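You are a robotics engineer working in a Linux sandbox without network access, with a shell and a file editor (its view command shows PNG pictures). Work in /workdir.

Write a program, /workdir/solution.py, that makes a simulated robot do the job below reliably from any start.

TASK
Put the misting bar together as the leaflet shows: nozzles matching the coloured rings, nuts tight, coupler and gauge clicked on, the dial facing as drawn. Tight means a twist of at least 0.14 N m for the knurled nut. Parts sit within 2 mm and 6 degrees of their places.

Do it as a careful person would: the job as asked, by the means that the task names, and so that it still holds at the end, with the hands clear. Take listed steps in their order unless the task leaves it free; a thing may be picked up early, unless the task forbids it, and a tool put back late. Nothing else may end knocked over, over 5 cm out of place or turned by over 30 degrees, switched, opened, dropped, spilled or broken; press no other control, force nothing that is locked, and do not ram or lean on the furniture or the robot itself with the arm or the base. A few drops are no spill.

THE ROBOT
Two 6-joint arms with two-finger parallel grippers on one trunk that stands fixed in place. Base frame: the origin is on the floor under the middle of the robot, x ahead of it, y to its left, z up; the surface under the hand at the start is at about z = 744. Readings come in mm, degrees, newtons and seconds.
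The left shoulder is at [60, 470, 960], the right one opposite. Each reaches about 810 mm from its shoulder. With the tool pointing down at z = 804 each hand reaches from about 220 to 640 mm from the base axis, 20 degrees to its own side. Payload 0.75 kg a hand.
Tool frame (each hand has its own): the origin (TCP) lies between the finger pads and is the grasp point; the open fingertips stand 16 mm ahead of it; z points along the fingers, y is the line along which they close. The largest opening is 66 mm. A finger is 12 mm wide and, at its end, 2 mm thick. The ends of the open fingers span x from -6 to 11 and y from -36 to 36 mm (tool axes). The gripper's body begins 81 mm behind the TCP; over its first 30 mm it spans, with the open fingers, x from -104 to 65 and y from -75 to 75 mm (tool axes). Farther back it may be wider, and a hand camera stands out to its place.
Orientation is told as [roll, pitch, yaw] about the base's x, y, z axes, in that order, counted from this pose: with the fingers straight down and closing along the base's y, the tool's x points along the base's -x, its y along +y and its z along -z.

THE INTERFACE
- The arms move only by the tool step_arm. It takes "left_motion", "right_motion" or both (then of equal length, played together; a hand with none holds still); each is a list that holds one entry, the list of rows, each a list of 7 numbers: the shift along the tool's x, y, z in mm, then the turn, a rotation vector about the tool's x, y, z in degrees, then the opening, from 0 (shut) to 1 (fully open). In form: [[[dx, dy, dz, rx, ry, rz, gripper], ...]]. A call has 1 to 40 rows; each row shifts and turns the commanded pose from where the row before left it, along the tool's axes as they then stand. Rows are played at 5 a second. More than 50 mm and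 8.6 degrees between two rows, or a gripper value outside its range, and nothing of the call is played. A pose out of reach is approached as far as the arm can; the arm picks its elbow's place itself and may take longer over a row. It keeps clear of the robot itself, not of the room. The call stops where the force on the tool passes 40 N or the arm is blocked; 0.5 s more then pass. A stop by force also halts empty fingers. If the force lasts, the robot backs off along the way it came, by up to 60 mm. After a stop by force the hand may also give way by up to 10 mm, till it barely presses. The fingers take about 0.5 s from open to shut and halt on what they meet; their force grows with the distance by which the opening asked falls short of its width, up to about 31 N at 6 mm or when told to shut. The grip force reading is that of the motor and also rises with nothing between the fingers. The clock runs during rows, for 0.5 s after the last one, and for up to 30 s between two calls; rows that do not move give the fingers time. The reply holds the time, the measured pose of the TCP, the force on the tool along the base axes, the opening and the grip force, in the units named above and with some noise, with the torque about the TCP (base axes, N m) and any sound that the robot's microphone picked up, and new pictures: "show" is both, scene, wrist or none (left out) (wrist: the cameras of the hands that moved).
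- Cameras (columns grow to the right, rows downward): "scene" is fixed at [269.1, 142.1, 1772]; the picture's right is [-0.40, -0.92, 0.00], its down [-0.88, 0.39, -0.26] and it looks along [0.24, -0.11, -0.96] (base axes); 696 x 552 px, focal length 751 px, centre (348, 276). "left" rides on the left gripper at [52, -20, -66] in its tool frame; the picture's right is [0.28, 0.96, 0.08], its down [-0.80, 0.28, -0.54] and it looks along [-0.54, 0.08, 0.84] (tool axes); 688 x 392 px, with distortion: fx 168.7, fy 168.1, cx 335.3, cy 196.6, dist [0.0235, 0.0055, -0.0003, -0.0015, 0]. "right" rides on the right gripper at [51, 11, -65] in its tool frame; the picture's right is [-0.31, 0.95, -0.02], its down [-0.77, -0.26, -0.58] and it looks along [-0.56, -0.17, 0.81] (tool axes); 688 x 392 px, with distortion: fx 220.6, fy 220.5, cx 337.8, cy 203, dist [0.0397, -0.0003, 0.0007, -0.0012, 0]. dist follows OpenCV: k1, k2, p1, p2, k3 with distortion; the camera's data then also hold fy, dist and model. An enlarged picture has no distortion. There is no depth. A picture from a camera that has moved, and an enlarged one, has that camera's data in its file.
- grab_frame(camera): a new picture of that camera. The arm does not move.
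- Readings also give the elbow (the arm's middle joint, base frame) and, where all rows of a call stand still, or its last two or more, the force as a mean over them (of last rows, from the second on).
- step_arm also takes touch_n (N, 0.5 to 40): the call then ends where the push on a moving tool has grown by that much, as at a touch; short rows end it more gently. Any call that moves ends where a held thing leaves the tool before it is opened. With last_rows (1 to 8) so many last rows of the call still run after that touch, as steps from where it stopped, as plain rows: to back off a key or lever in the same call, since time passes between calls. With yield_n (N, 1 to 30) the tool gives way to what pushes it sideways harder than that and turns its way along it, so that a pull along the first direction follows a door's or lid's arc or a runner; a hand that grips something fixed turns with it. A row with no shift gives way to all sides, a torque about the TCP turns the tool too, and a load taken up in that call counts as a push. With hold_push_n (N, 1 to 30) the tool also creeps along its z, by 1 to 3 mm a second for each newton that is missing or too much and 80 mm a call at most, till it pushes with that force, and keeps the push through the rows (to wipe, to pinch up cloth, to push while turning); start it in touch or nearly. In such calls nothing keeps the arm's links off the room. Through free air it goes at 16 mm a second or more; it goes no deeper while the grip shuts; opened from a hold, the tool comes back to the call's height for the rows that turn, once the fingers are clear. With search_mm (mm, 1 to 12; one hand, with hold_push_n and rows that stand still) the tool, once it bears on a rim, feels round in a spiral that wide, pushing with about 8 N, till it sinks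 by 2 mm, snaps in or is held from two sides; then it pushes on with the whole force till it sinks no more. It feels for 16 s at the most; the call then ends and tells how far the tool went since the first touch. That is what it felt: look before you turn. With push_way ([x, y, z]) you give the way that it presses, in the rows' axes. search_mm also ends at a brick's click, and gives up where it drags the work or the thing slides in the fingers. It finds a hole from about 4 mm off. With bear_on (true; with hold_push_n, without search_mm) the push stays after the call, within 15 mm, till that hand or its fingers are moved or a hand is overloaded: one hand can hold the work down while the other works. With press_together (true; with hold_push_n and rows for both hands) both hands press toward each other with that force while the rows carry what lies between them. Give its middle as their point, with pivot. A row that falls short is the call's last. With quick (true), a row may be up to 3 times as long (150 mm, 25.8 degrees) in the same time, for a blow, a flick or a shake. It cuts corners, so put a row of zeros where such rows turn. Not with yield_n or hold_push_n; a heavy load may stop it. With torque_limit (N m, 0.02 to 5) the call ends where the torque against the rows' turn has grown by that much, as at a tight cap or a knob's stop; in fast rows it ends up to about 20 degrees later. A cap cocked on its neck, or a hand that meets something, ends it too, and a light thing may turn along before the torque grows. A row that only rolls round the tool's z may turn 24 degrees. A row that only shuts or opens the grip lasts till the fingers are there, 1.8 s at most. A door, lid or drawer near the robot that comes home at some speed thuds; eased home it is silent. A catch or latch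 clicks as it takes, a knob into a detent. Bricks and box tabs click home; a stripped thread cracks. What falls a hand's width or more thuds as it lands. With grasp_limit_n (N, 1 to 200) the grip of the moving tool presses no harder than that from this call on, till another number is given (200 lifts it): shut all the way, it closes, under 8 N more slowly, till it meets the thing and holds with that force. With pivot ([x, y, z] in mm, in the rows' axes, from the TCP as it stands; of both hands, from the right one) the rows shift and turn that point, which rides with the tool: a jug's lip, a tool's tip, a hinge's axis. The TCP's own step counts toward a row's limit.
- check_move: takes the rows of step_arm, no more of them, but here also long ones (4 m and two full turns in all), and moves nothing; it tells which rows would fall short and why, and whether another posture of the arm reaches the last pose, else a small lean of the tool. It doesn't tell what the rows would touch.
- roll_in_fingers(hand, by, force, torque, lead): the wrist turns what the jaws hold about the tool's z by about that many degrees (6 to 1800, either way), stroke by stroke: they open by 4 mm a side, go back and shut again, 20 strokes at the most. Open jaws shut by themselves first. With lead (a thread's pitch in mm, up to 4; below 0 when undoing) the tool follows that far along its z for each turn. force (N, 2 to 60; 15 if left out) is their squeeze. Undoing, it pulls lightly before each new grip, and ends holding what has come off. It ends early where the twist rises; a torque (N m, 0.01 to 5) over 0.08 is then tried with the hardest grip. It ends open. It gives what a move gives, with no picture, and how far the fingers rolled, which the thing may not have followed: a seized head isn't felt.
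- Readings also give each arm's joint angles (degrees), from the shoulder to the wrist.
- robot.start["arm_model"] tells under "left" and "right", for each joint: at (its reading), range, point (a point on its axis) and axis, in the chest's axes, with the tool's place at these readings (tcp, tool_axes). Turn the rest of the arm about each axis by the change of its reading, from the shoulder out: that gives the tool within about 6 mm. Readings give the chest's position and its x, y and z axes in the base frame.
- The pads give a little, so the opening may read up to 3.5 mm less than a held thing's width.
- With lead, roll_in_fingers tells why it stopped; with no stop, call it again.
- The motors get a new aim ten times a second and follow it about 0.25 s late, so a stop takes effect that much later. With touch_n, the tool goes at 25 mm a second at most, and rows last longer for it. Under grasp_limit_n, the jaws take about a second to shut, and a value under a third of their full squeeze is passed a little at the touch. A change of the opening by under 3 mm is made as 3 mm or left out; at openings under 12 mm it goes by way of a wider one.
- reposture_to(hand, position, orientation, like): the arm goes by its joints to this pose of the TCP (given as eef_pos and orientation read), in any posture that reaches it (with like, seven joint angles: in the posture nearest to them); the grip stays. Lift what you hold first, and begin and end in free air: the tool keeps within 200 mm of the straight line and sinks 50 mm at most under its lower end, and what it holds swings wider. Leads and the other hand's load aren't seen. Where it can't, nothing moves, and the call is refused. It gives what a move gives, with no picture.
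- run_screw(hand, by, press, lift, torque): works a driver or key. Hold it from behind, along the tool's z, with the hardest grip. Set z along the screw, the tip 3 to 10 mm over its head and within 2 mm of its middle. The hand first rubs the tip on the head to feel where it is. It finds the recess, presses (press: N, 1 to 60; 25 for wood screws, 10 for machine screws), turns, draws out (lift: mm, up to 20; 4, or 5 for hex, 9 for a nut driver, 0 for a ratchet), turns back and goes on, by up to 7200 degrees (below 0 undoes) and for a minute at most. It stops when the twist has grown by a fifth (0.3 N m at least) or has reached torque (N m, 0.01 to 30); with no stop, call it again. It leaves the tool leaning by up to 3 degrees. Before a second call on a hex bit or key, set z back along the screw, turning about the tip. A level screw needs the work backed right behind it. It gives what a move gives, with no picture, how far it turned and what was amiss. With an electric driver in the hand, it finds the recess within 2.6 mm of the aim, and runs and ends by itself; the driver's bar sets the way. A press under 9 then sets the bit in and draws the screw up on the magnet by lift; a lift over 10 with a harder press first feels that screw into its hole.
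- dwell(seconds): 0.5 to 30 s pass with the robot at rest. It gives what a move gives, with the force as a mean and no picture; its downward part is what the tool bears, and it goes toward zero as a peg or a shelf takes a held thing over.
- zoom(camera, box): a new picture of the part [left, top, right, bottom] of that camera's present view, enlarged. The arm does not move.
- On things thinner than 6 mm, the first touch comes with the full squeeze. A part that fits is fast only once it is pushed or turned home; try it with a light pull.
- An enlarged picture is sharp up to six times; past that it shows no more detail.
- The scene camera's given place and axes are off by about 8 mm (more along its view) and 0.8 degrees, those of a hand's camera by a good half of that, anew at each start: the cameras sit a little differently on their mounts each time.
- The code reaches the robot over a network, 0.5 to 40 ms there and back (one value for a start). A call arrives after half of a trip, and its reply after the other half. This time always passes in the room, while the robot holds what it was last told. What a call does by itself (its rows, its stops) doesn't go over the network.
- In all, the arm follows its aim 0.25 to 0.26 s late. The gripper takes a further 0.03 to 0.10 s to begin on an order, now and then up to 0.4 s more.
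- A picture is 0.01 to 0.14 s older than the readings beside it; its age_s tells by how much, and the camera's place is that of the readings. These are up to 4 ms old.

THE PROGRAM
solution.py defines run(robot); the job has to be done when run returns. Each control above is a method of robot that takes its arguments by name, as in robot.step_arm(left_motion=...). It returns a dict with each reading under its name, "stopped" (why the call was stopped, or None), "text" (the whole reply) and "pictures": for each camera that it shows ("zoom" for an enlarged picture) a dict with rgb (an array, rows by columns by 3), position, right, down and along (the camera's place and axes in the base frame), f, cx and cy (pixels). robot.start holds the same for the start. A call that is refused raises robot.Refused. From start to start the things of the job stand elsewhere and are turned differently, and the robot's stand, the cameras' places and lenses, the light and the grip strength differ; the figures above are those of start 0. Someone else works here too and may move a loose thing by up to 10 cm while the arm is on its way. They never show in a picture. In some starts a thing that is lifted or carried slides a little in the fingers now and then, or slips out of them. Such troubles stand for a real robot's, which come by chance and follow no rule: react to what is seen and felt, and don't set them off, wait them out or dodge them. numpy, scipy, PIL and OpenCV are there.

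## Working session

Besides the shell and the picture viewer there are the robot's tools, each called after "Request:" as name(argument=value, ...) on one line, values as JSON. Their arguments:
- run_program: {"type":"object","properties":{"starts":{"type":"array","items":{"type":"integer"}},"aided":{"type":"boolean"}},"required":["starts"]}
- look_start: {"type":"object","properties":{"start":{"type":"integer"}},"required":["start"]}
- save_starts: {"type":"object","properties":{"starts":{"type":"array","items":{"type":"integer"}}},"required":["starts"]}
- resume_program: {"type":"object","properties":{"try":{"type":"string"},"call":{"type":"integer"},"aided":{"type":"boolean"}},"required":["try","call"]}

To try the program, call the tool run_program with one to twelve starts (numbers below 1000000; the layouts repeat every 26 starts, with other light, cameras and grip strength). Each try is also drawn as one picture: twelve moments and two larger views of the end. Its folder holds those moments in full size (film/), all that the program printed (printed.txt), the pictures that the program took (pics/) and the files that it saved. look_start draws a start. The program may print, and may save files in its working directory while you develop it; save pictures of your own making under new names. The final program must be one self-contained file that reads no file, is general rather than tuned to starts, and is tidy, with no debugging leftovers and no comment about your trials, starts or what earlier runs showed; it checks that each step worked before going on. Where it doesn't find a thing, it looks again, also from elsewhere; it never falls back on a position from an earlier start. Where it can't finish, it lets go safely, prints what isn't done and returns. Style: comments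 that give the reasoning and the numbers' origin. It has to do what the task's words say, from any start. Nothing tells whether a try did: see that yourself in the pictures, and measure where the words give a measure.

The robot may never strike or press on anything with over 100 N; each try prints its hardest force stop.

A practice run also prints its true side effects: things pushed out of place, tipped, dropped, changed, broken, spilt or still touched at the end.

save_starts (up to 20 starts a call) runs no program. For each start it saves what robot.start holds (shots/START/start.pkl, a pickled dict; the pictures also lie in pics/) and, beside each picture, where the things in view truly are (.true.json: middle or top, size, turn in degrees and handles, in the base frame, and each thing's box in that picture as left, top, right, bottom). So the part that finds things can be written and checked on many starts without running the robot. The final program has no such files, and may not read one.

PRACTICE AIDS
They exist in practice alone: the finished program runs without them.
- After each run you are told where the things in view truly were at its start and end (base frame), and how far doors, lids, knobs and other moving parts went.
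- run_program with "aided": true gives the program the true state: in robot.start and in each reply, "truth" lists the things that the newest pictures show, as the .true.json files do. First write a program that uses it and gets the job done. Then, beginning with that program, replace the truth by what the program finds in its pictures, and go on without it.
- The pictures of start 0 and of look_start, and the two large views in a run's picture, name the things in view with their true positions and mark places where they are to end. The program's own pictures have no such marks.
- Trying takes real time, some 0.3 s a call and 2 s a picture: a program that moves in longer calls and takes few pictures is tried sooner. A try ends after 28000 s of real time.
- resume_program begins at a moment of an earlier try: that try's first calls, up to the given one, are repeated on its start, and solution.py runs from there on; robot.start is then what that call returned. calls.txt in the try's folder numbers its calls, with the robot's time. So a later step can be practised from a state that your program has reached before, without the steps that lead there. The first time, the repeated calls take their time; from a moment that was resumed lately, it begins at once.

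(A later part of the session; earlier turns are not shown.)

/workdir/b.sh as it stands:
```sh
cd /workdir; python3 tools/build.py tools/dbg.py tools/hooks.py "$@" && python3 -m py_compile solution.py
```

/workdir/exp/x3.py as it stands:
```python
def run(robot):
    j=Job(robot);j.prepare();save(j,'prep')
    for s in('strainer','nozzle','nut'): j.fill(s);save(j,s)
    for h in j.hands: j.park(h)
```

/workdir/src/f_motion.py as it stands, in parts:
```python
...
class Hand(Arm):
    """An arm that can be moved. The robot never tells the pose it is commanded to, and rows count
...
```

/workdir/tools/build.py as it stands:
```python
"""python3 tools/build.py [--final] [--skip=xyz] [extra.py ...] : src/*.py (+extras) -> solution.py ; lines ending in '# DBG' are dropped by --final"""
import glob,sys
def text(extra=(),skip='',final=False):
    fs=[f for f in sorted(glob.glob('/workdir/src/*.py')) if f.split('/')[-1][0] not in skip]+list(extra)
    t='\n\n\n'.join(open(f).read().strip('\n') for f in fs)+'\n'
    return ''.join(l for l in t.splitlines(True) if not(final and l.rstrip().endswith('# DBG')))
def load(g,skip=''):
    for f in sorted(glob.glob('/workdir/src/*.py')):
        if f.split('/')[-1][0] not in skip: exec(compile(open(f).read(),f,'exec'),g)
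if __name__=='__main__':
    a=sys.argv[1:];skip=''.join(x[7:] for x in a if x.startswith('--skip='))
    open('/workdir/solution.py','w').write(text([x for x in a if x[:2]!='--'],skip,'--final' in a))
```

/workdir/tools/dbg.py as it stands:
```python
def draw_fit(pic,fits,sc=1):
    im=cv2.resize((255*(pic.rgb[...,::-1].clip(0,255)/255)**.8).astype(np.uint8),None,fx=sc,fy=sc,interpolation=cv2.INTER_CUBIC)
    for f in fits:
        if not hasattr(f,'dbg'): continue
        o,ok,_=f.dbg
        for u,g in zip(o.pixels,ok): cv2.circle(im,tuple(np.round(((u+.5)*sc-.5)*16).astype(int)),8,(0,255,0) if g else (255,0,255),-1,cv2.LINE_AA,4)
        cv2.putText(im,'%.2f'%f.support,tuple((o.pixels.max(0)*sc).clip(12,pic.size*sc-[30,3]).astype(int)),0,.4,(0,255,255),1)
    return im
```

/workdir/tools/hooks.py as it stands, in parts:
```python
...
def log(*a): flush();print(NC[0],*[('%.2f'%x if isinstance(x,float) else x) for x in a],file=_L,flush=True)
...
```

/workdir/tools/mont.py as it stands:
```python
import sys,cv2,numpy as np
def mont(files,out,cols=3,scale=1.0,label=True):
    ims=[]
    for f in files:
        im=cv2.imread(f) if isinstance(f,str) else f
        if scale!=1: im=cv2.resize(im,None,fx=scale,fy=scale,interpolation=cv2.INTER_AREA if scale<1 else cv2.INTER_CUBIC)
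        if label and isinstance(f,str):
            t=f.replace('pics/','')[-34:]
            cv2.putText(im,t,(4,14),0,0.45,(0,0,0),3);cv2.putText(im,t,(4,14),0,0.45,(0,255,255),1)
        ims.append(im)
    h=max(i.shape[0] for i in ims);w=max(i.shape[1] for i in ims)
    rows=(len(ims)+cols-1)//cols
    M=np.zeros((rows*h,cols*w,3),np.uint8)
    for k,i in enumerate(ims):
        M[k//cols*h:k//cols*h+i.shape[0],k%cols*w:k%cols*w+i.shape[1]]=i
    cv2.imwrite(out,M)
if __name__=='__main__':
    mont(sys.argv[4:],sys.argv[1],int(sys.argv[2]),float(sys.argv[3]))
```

Request:
run_program(starts=[1])

```text
start 1: the program crashed; ended at 578 s after 231 calls; force stops 0; side effects: none; picture: runs/022_start1/film.png
truly, at the start (base frame, mm): misting bar middle [521.0, 30.0, 779.0], turned -91.0 degrees; strainer middle [319.0, 237.0, 765.0], turned 176.0 degrees; red nozzle middle [607.0, 95.0, 756.0], turned 19.0 degrees; strainer middle [409.0, -73.0, 765.0], turned 21.0 degrees; yellow nozzle middle [297.0, 113.0, 756.0], turned -135.0 degrees; strainer middle [621.0, 193.0, 765.0], turned -19.0 degrees; green nozzle middle [412.0, -332.0, 756.0], turned 21.0 degrees; strainer middle [589.0, -112.0, 765.0], turned 92.0 degrees; green nozzle middle [397.0, 3.0, 756.0], turned 47.0 degrees; strainer middle [516.0, 334.0, 765.0], turned 86.0 degrees; yellow nozzle middle [374.0, -148.0, 756.0], turned 151.0 degrees; knurled nut middle [574.0, 346.0, 757.0], turned 176.0 degrees; knurled nut middle [608.0, -149.0, 757.0], turned 157.0 degrees; knurled nut middle [330.0, -141.0, 757.0], turned 108.0 degrees; knurled nut middle [629.0, -193.0, 757.0], turned 33.0 degrees; knurled nut middle [337.0, 17.0, 757.0], turned -113.0 degrees
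truly, at the end (base frame, mm): misting bar middle [508.0, 41.0, 779.0], turned -95.0 degrees; strainer middle [518.0, 160.0, 807.0], turned -129.0 degrees; red nozzle middle [607.0, 95.0, 756.0], turned 19.0 degrees; strainer middle [590.0, -174.0, 755.0], turned 37.0 degrees; yellow nozzle middle [297.0, 113.0, 756.0], turned -135.0 degrees; strainer middle [512.0, 101.0, 807.0], turned -62.0 degrees; green nozzle middle [412.0, -332.0, 756.0], turned 21.0 degrees; strainer middle [607.0, -40.0, 755.0], turned 6.0 degrees; green nozzle middle [397.0, 3.0, 756.0], turned 47.0 degrees; strainer middle [508.0, 41.0, 807.0], turned 172.0 degrees; yellow nozzle middle [374.0, -148.0, 756.0], turned 151.0 degrees; knurled nut middle [574.0, 346.0, 757.0], turned 176.0 degrees; knurled nut middle [609.0, -150.0, 757.0], turned 158.0 degrees; knurled nut middle [330.0, -141.0, 757.0], turned 108.0 degrees; knurled nut middle [629.0, -193.0, 757.0], turned 33.0 degrees; knurled nut middle [337.0, 17.0, 757.0], turned -113.0 degrees
Traceback (most recent call last):
  File "solution.py", line 1441, in run
    for s in('strainer','nozzle','nut'): j.fill(s);save(j,s)
                                         ~~~~~~^^^
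  File "solution.py", line 1391, in fill
    raise Unfinished(f"no way was found to bring a {step} to the bar")
<run_path>.Unfinished: no way was found to bring a strainer to the bar
```

```bash
cd /workdir
grep -v -E "  see (left|right|scene) bar|  land|  sink" runs/022_start1/log.txt | cut -c1-150 | head -70
```

```text
3   see scene +bar0.96/1398 bar0.96/1398 +lea0.86/582 lea0.86/586 +rac0.96/671 rac0.96/671 +red1.00/62 red1.00/62 +gau0.92/237 gau0.92/237 +str1.00/59
11   see left fin0.99/101
13   see left fin1.00/76
22   see right fin0.98/112
24   see right fin1.00/72
24 SAVED prep
24 LEG strainer [313.5 240.2] left cost 0.8 to -120 lean [20. 20.]
28   see left str0.78/58
33 took strainer 16.50 17.80
37   see left str0.71/51 str0.72/50 bar0.93/305
53 inserted strainer -120 0.40
56   see left str0.91/56
56 seated True [-1.1  0.1  0.   2.3  3.   0. ]
56 LEG strainer [405.1 -69.8] right cost 0.8 to 120 lean [20. 20.]
60   see right str0.79/58
68 took strainer 16.50 17.80
73   see right str0.73/59 str0.82/57 bar0.80/262
78 inserted strainer 120 13.47
81   see right str0.46/56 str0.88/57 bar0.99/185
90 inserted strainer 120 7.28
92 gone bar [515.2  35.9 745.2]
92   see right lea1.00/68 gau1.00/64 gre0.98/77 str0.93/68 nut1.00/64 nut0.85/49 nut1.00/141
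93   see right str0.93/56 bar0.21/73
115 inserted strainer 120 816.87
118   see right str0.97/84
119   see right str0.15/52 str0.47/49
141 inserted strainer 120 821.50
144 TEXT step_arm heard: thud
146   see right 
146 seated None [0. 0. 0. 0. 0. 0.]
147   see scene +bar0.95/1400 bar0.97/1389
147 LEG strainer [617.3 196.3] left cost 0.8 to -60 lean [20. 20.]
151   see left str0.78/58
156 took strainer 16.20 17.80
160   see left str0.80/45 str0.70/47 bar0.85/272
165 inserted strainer -60 16.56
168   see left str0.67/46 str0.64/45 bar0.87/255
179 inserted strainer -60 -0.00
182   see left str0.98/52
182 seated True [-1.1 -0.3  0.1  0.4  2.6  0. ]
182 LEG strainer [511.3 336.8] left cost 0.8 to 0 lean [20. 20.]
185   see left str0.83/58
193 took strainer 16.50 17.80
197   see left str0.77/52 str0.76/51 bar0.94/260
212 inserted strainer 0 1.09
215   see left str0.96/57
215 seated True [-0.8 -0.7  0.  -0.5  1.7  0. ]
215 LEG strainer [ 585.6 -108.7] right cost 1.1 to 60 lean [25. 25.]
218 gone strainer [ 585.5 -109.   745.8]
218   see right nut0.25/112
218 gone nut [ 603.9 -145.9  745.8]
218   see right nut0.80/25 +str0.81/77 str0.81/77 +nut0.72/109 nut0.72/109
219   see right str0.92/76
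219 LEG strainer [563.  -96.3] right cost 7.5 to 60 lean [35.7 55. ]
222 gone nut [ 625.7 -190.4  745.8]
222   see right 
223   see right str0.90/56
228 took strainer 0.00 17.80
```

```bash
cd /workdir && awk '$1>=26 && $1<=92' runs/022_start1/log.txt | cut -c1-130; rm -f v/a.png; python3 tools/mont.py v/a.png 3 0.8 runs/022_start1/d0{028,037,056,072,073,081,092,093,218}.jpg
```

```text
27   see left bar0.52/62 rac0.92/277 yel0.91/83 str1.00/57 nut0.95/28
28   see left str0.78/58
28   land left [ -3.6   4.1 -40.5   0.9   0.7  -0.2] [-2.8  3.5 -6.5] [0.7 0.5 1.9]
29   land left [  0.8   0.6 -14.    1.    0.5   0.1] [-2.2  4.1 -6.3] [ 0.8 -0.6  2.7]
30   land left [ 0.4  0.7 -5.4  1.   0.5  0.2] [-1.9  4.7 -6.7] [ 0.5 -1.3  2.2]
31   land left [ 0.2 -0.4 -1.8  1.   0.5  0.1] [-1.9  4.3 -6.6] [ 1.6 -0.3  3. ]
32   land left [ 0.5 -0.1  0.4  0.9  0.4 -0. ] [-1.4  4.2 -6.3] [-0.1 -0.3  2.4]
33 took strainer 16.50 17.80
36   see left bar0.92/417 lea0.98/85 rac1.00/686 red1.00/69 yel0.95/37
37   see left str0.71/51 str0.72/50 bar0.93/305
37   land left [  1.7   1.1 -27.2  -1.5  -0.2   0. ] [ 1.3  0.8 -3.9] [-8.2  4.7  0. ]
38   land left [ -2.4   2.2 -10.8  -0.1   0.2  -0.4] [-1.3  2.9 -5.3] [ 2.4 -0.4  2.1]
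39   land left [ 1.5 -0.9  4.4 -0.2 -0.5 -0.4] [0.1 1.9 3.1] [ 7.  -4.5  2.3]
40   land left [ 1.5 -1.   4.5 -0.2 -0.5 -0.4] [1.6 0.9 3.2] [-7.   2.9 -0.5]
41   land left [-1.1  0.2 -0.9  0.2  0.  -0.3] [ 0.6  1.1 -2.3] [-10.2   5.1  -1.1]
42   land left [-1.4  0.4 -0.8  0.2  0.  -0.3] [-2.2 -0.5 -3.2] [ 2.5 -0.9  1.1]
43   land left [ 1.6  0.7  4.6 -0.  -0.4 -0.4] [-0.6  0.2  1.4] [ 6.7 -2.6  2.9]
45   sink [-0.5 -0.3 21.  -0.   0.2  0.4] [ 1.7  1.9 -4.2] [-7.   3.5  1.6]
46   sink [ 0.7 -0.  17.5 -0.1 -0.   0.4] [ 0.8  1.8 -5.7] [-4.2  2.4  1.6]
47   sink [ 1.3 -0.2 13.2 -0.2 -0.2  0.4] [-0.2  1.9 -6.3] [0.8 0.4 3.1]
48   sink [ 0.7  0.1  7.4 -0.2 -0.3  0.5] [-1.4  0.4 -5.5] [ 1.6 -0.5  1.6]
49   sink [ 0.5 -0.3  2.8 -0.2 -0.3  0.6] [-1.9  0.4 -5.9] [ 2.5 -0.3  2.1]
50   sink [ 0.2 -0.2  0.6 -0.3 -0.4  0.6] [-1.9  0.5 -8. ] [3.6 0.  9. ]
51   sink [ 0.3 -0.2  0.5 -0.4 -0.2  0.8] [-2.2  0.6 -9.9] [ 6.3 -0.5 13.5]
52   sink [ 0.3 -0.3  0.5 -0.5 -0.2  0.8] [ -2.4   0.7 -12. ] [ 5.3  0.4 14.5]
53   sink [ 0.3 -0.3  0.4 -0.5 -0.2  0.8] [ -2.6   0.8 -13.9] [-7.3  7.6 14.4]
53 inserted strainer -120 0.40
56   see left str0.91/56
56 seated True [-1.1  0.1  0.   2.3  3.   0. ]
56 LEG strainer [405.1 -69.8] right cost 0.8 to 120 lean [20. 20.]
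59   see right bar0.96/582 lea1.00/127 rac0.90/139 yel1.00/47 gre1.00/64 yel0.90/68 str0.89/88 str1.00/58 nut0.77/134 nut1.00/70 n
60   see right str0.79/58
60   land right [ -3.7  -2.1 -41.2  -0.3   0.6   0.1] [-3.5 -2.3 -6.5] [2.  2.8 2.6]
61   land right [  0.    0.7 -14.5  -0.2   0.7   0.5] [-3.6 -1.8 -6.5] [1.6 2.6 2.4]
62   land right [ 0.3  0.8 -5.4 -0.1  0.6  0.5] [-3.3 -1.  -6.7] [ 0.4 -0.1  2. ]
63   land right [0.9 1.6 0.3 0.3 0.4 0.5] [-2.4  0.6 -4.5] [-2.4 -4.7  1.4]
64   land right [1.  1.3 2.8 0.3 0.3 0.6] [-1.4  1.9 -2. ] [ -7.5 -10.3   2.9]
65   land right [-0.9 -1.4  2.5  0.1  0.4  0.5] [-2.3  0.6 -2.3] [ -7.3 -10.7   1.4]
66   land right [-0.8 -1.2  3.   0.3  0.4  0.6] [-3.1 -0.7 -1.8] [2.1 2.5 0.7]
68 took strainer 16.50 17.80
72   see right bar0.93/380 lea1.00/61 gau1.00/68 gre0.93/78 yel0.95/46 str0.95/65 nut0.98/111 nut0.92/68 nut1.00/145
73   see right str0.73/59 str0.82/57 bar0.80/262
73   land right [  2.8   0.8 -11.4   7.8  -2.1   0. ] [ 2.5  0.4 19.7] [10.8  8.6 -0.6]
74   land right [-0.9  2.1 14.1 -0.  -0.1  1.3] [ 3.7  2.2 19. ] [ 8.7  5.3 -1.7]
75   land right [-0.9  2.1 14.2 -0.1  0.2  0.5] [ 1.6  5.8 19. ] [-2.8 -1.9 -3.7]
76   land right [-0.7  2.  13.9 -0.1  0.1  0.7] [ 0.9  7.9 18.8] [-3.8 -4.7 -3.3]
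77   land right [-0.2  0.6 13.1  0.   0.2  0.6] [ 0.6  8.5 18. ] [-4.4 -5.8 -3.4]
78   sink [ 4.7  4.3 13.5  1.1 -2.1 -0.6] [-3.8  3.6 -5.7] [-0.7 -2.7  3.2]
78 inserted strainer 120 13.47
80   see right bar0.97/435 lea1.00/86 rac1.00/7 gau1.00/79 gre0.93/78 str0.97/66 nut1.00/64 nut0.94/31 nut1.00/141
81   see right str0.46/56 str0.88/57 bar0.99/185
81   land right [ 1.8 -1.5 -2.8  3.  -0.2  0. ] [ 4.6  4.4 23.7] [-1.1 -1.5 -4.6]
82   land right [-6.9 -3.8  0.2 -1.   2.1 -0.1] [-0.3 -1.   0.7] [3.6 2.5 1.4]
83   land right [-0.4 -0.4  4.2 -0.2  0.   0. ] [-2.   0.4  4.7] [ 0.4  0.8 -0.5]
84   sink [ 0.6  0.6 21.   0.4 -0.3 -0. ] [-2.4 -0.2 -4.2] [3.3 1.4 1.5]
85   sink [ 0.8  0.7 20.2  0.5 -0.5 -0. ] [-2.9 -0.7 -8.5] [ 0.  -1.5  3.7]
86   sink [ 0.3  0.3 14.5  0.4 -0.5 -0.2] [-2.8 -0.7 -7.7] [1.5 0.3 2.6]
87   sink [ 0.7  0.2  9.5  0.4 -0.5 -0.2] [-3.3 -0.7 -7.8] [1.3 0.3 2.7]
88   sink [ 0.8  0.4  7.9  0.5 -0.5 -0.2] [ -3.8  -1.  -11.2] [-0.9 -2.5  7.7]
89   sink [ 1.1  1.   7.4  1.  -0.5 -0.4] [ -4.4  -1.9 -15.6] [-2.2 -5.1 16.1]
90   sink [ 1.2  1.1  7.3  1.2 -0.5 -0.4] [ -5.   -2.7 -20.4] [-5.5 -7.4 21.2]
90 inserted strainer 120 7.28
92   see right bar0.02/380
92 gone bar [515.2  35.9 745.2]
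92   see right lea1.00/68 gau1.00/64 gre0.98/77 str0.93/68 nut1.00/64 nut0.85/49 nut1.00/141
```

View /workdir/v/a.png

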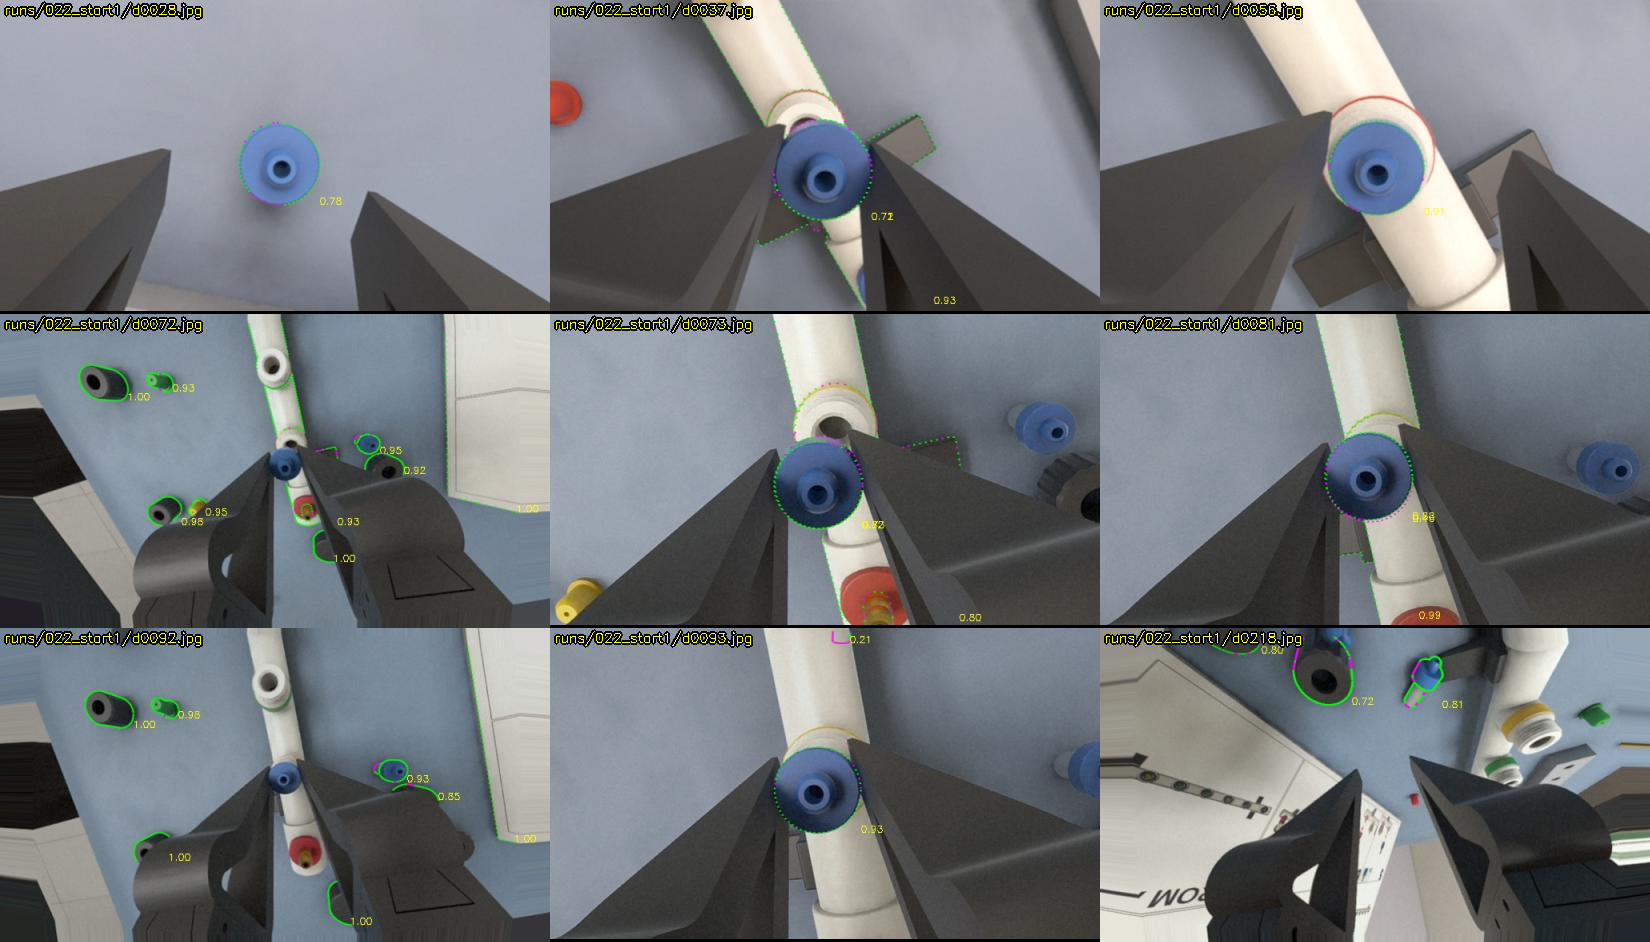

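```bash
cd /workdir && ls && wc -l src/* tools/* && cat b.sh
```

```text
__pycache__
b.sh
exp
pics
runs
shots
solution.py
src
start0
tools
v
   91 src/a_geometry.py
  102 src/b_shapes.py
   83 src/c_belief.py
  278 src/d_vision.py
  113 src/e_arm.py
  119 src/f_motion.py
  181 src/g_bench.py
  151 src/h_plan.py
  157 src/i_handling.py
  111 src/j_job.py
   12 tools/build.py
    8 tools/dbg.py
   20 tools/hooks.py
   18 tools/mont.py
   15 tools/plot.py
    8 tools/sub.py
 1467 total
cd /workdir; python3 tools/build.py tools/dbg.py tools/hooks.py "$@" && python3 -m py_compile solution.py
```

```bash
cd /workdir && cat src/a_*.py src/b_*.py src/c_*.py
```

```text
import functools
import itertools

import cv2
import numpy as np
from scipy.optimize import linear_sum_assignment
from scipy.spatial import ConvexHull
from scipy.spatial.transform import Rotation

# ----------------------------------------------------------------------------------------------
# Geometry. Lengths are in mm, angles in degrees, poses are 4x4 matrices (or stacks of them).
# ----------------------------------------------------------------------------------------------

RAD = np.pi / 180
UP = np.array([0.0, 0.0, 1.0])
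norm = np.linalg.norm


def shift(x=0.0, y=0.0, z=0.0):
    """Pure translation; arrays give a stack of them."""
    offset = np.stack(np.broadcast_arrays(x, y, z), -1)
    pose = np.tile(np.eye(4), offset.shape[:-1] + (1, 1))
    pose[..., :3, 3] = offset
    return pose


def spin(axis, angle):
    """Pure rotation about "x", "y" or "z"; an array of angles gives a stack."""
    angle = np.asarray(angle, float) * RAD
    i, j = {"x": (1, 2), "y": (2, 0), "z": (0, 1)}[axis]
    pose = np.tile(np.eye(4), angle.shape + (1, 1))
    pose[..., i, i] = pose[..., j, j] = np.cos(angle)
    pose[..., j, i] = np.sin(angle)
    pose[..., i, j] = -np.sin(angle)
    return pose


def frame(axes, origin):
    pose = np.eye(4)
    pose[:3, :3], pose[:3, 3] = axes, origin
    return pose


def inverse(pose):
    return np.linalg.inv(pose)


def apply(pose, points):
    return np.asarray(points, float) @ pose[:3, :3].T + pose[:3, 3]


def turn(vector):
    """Rotation matrix of a rotation vector."""
    return cv2.Rodrigues(np.asarray(vector, float) * RAD)[0]


def turn_vector(axes):
    return Rotation.from_matrix(axes).as_rotvec(degrees=True)


def nudged(pose, by):
    """The pose shifted by by[:3] and turned by by[3:] about its own origin (outer axes)."""
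    return frame(turn(by[3:]) @ pose[:3, :3], pose[:3, 3] + by[:3])


def difference(goal, pose):
    """The nudge that takes pose to goal."""
    return np.r_[goal[:3, 3] - pose[:3, 3], turn_vector(goal[:3, :3] @ pose[:3, :3].T)]


def ring(middle, radius, count=12):
    around = np.arange(count) * 2 * np.pi / count
    return middle + radius * np.c_[np.cos(around), np.sin(around)]


def heading(vector):
    return np.arctan2(vector[..., 1], vector[..., 0]) / RAD


def wrap(angle):
    return (angle + 180) % 360 - 180


def angle_between(a, b):
    return np.arctan2(norm(np.cross(a, b)), np.dot(a, b)) / RAD


def aligning(a, b):
    """Smallest rotation vector that takes direction a to direction b."""
    axis = np.cross(a, b)
    return axis / max(norm(axis), 1e-9) * angle_between(a, b)
# ----------------------------------------------------------------------------------------------
# Shapes. Every thing is a few convex, one-coloured pieces. The sizes were measured on enlarged
# pictures. A part's frame has its origin in the middle of its lower end and z along its axis;
# the bar's lies on the table under its middle, with x from the blue end to the red one.
# ----------------------------------------------------------------------------------------------


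class Piece:
    def __init__(self, colour, corners):
        self.colour = colour
        self.corners = np.asarray(corners, float)
        self.planes = np.unique(ConvexHull(self.corners).equations.round(4), axis=0)


def lathe(colour, profile, place=np.eye(4), sides=40):
    """Round piece with the given (radius, height) profile."""
    even = 2 / (1 + np.cos(np.pi / sides))  # the polygon then straddles the true circle
    rings = [np.c_[ring(0, even * r, sides), np.full(sides, z)] for r, z in profile]
    return Piece(colour, apply(place, np.concatenate(rings)))


def block(colour, xs, ys, zs, place=np.eye(4)):
    return Piece(colour, apply(place, list(itertools.product(xs, ys, zs))))


RING_COLOURS = ("red", "yellow", "green", "green", "yellow")  # leaflet, from the blue end
PORT_X = (-120, -60, 0, 60, 120)
PORT_TOP = 63.75
STUB_X = {"coupler": -188, "gauge": 188}
STUB_TOP = 61.9
COLLAR_TOP = 45.8
TUBE_HEIGHT = 25.8
GAUGE_HEAD = shift(z=49.4) @ spin("x", -90)
LEAFLET_LEAN = spin("y", 28)


def bar_shape():
    along = shift(z=TUBE_HEIGHT) @ spin("y", 90)
    # The tube is cut into lengths so that those behind a camera can be left out.
    cuts = np.linspace(-170, 170, 9)
    pieces = [lathe("white", [(13.5, a), (13.5, b)], along) for a, b in zip(cuts, cuts[1:])]
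    for end in (-1, 1):
        cap = [(15.5, 165.8), (16.5, 166.8), (16.5, 210.5), (15, 212)]
        pieces.append(lathe("white", [(r, end * x) for r, x in cap], along))
        for section in ([(44.75, 0), (44.75, 5.5), (17.8, 11.4)], [(17.8, 0.1), (17.8, 25.5)]):
            pieces.append(Piece("black", [(end * 152 + dx, side * y, z) for y, z in section
                                          for dx in (-8.7, 8.7) for side in (-1, 1)]))
    for x, colour in zip(PORT_X, RING_COLOURS):
        pieces += [lathe("white", [(12.8, TUBE_HEIGHT), (12.8, 51.85), (11.05, 53.9)], shift(x)),
                   lathe(colour, [(13.33, 42.2), (13.33, 51)], shift(x)),
                   lathe("white", [(11.05, 53.9), (11.05, 62.75), (10.3, PORT_TOP)], shift(x))]
    for kind, colour, r in (("coupler", "blue", 6.7), ("gauge", "red", 4.96)):
        place = shift(STUB_X[kind])
        pieces += [lathe(colour, [(13.4, TUBE_HEIGHT), (13.4, 45.1), (12.7, COLLAR_TOP)], place),
                   lathe("brass", [(r, COLLAR_TOP), (r, 58.7), (r - 1.75, STUB_TOP)], place)]
    return pieces


@functools.lru_cache(maxsize=8)
def fingers_shape(width):
    """Both fingers in the tool frame: the two tip wedges, then the rear struts and knuckles."""
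    def section(xs, ys, z):
        return [(x, y, z) for x in xs for y in ys]

    tip = section((-1.7, 8.3), (-0.12, 1.65), 16.2)
    middle = section((-18.2, 17.4), (4.47, 22.3), -30)
    root = section((-30.7, 10), (8, 38), -65)
    knuckle = [(14.6 + 12 * np.cos(a), y - slope * 12 * np.sin(a), -48.7 + 12 * np.sin(a))
               for a in np.arange(16) * np.pi / 8 for y, slope in ((7.1, 0.07), (27.5, 0.27))]
    return [Piece("black", np.add(corners, (0, width / 2, 0)) * (1, side, 1))
            for corners in (tip + middle, middle + root, knuckle) for side in (-1, 1)]


def socket(colour):
    return lathe(colour, [(12.1, 0), (12.8, 0.7), (12.8, 21.3), (10.6, 23.35)])


SHAPES = {
    "bar": bar_shape(),
    "rack": [block("grey", (-100, 100), (-22, 22), (18, 18.1)),
             block("shade", (-100, 100), (-22, 22), (0, 18)),
             *(lathe("black", [(6, 18), (6, 18.2)], shift(x), sides=12) for x in range(-80, 81, 40))],
    "leaflet": [block("white", (0, 2), (-208, 208), (z, z + 25), LEAFLET_LEAN) for z in range(0, 300, 25)],
    "strainer": [lathe("blue", [(8.92, 22), (8.92, 30.4), (8.42, 30.9)]),
                 lathe("blue", [(3.96, 30.9), (3.96, 35.45), (2.9, 36.9)]),
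                 lathe("mesh", [(4.1, 0), (5.1, 1.5), (5.1, 22)])],
    "nut": [lathe("black", [(15.8, 0), (16.2, 1), (16.2, 19.65), (14.6, 21.35)])],
    "coupler": [socket("blue"),
                lathe("brass", [(7.8, 23.35), (7.8, 27.3)]),
                lathe("brass", [(5.65, 27.3), (5.65, 41.2), (4.7, 46.2)])],
    # The dial is the head's face toward -y.
    "gauge": [socket("red"),
              lathe("brass", [(5.3, 23.35), (5.3, 34.4)]),
              lathe("black", [(18.4, -9.9), (19.4, -8.9), (19.4, 7.8), (17.9, 9.3)], GAUGE_HEAD),
              lathe("white", [(16.5, -10), (16.5, -9)], GAUGE_HEAD)],
    **{colour + " nozzle": [lathe(colour, [(8.96, 0), (8.96, 2.9)]),
                            lathe(colour, [(6.75, 2.9), (6.75, 16.1), (5, 18.9)])]
       for colour in sorted(set(RING_COLOURS))},
}

# Where the parts belong, as heights of their lower ends on the bar. A nut first rests on its port.
SEAT_HEIGHT = {"strainer": 41.75, "nozzle": 72.65, "nut": PORT_TOP, "coupler": COLLAR_TOP, "gauge": COLLAR_TOP}
# ----------------------------------------------------------------------------------------------
# Belief. The arms read several degrees wrong and the cameras sit some millimetres off, so one
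# Kalman filter holds these errors together with the places of all things. A picture that shows
# two things then fixes one against the other, however poorly the camera itself is known.
# ----------------------------------------------------------------------------------------------


class Belief:
    """Mean and covariance of all uncertain quantities."""

    def __init__(self):
        self.mean = np.zeros(0)
        self.cov = np.zeros((0, 0))

    def add(self, spread):
        slot = np.arange(len(spread)) + len(self.mean)
        self.mean = np.pad(self.mean, (0, len(spread)))
        self.cov = np.pad(self.cov, (0, len(spread)))
        self.blur(slot, spread)
        return slot

    def blur(self, slot, spread):
        self.cov[slot, slot] += np.square(spread)

    def fade(self, slot, spread, keep=0.0):
        """Forget all but the share keep of what is known about these quantities."""
        self.mean[slot] *= keep
        self.cov[slot] *= keep
        self.cov[:, slot] *= keep
        self.blur(slot, np.multiply(spread, np.sqrt(1 - keep ** 2)))

    def tie(self, slot, rates):
        """Let these quantities also vary with the others, at the given rates."""
        self.cov[slot] += rates @ self.cov
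        self.cov[:, slot] += self.cov @ rates.T


class Node:
    """A frame that rides on a parent frame, with six uncertain offsets from its nominal place."""

    def __init__(self, belief, parent, place, spread):
        self.belief, self.parent, self.place = belief, parent, place
        self.slot = belief.add(spread)

    def parent_pose(self):
        return self.parent.pose() if self.parent else np.eye(4)

    def local(self):
        return nudged(self.place, self.belief.mean[self.slot])

    def pose(self):
        return self.parent_pose() @ self.local()

    def attach(self, parent, place, spread):
        self.parent, self.place = parent, place
        self.belief.fade(self.slot, spread)

    def blur(self, spread):
        self.belief.blur(self.slot, spread)

    def jacobian(self):
        """How the frame moves with each quantity: speed at the base origin, then turn rate."""
        rates = self.parent.jacobian() if self.parent else np.zeros((6, len(self.belief.mean)))
        outer = self.parent_pose()
        axes, origin = outer[:3, :3], apply(outer, self.local()[:3, 3])
        rates[:3, self.slot[:3]] += axes
        rates[:, self.slot[3:]] += np.r_[np.cross(origin, axes.T).T, axes] * RAD
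        return rates


class Thing(Node):
    """A thing rides on the table, a hand or the bar; it has no parent while its place is unknown."""

    def __init__(self, belief, kind, parent=None, spread=(0,) * 6):
        super().__init__(belief, parent, np.eye(4), spread)
        self.kind = kind

    @property
    def pieces(self):
        return fingers_shape(self.parent.width) if self.kind == "fingers" else SHAPES[self.kind]

    def corners(self):
        return apply(self.pose(), np.concatenate([piece.corners for piece in self.pieces]))
```

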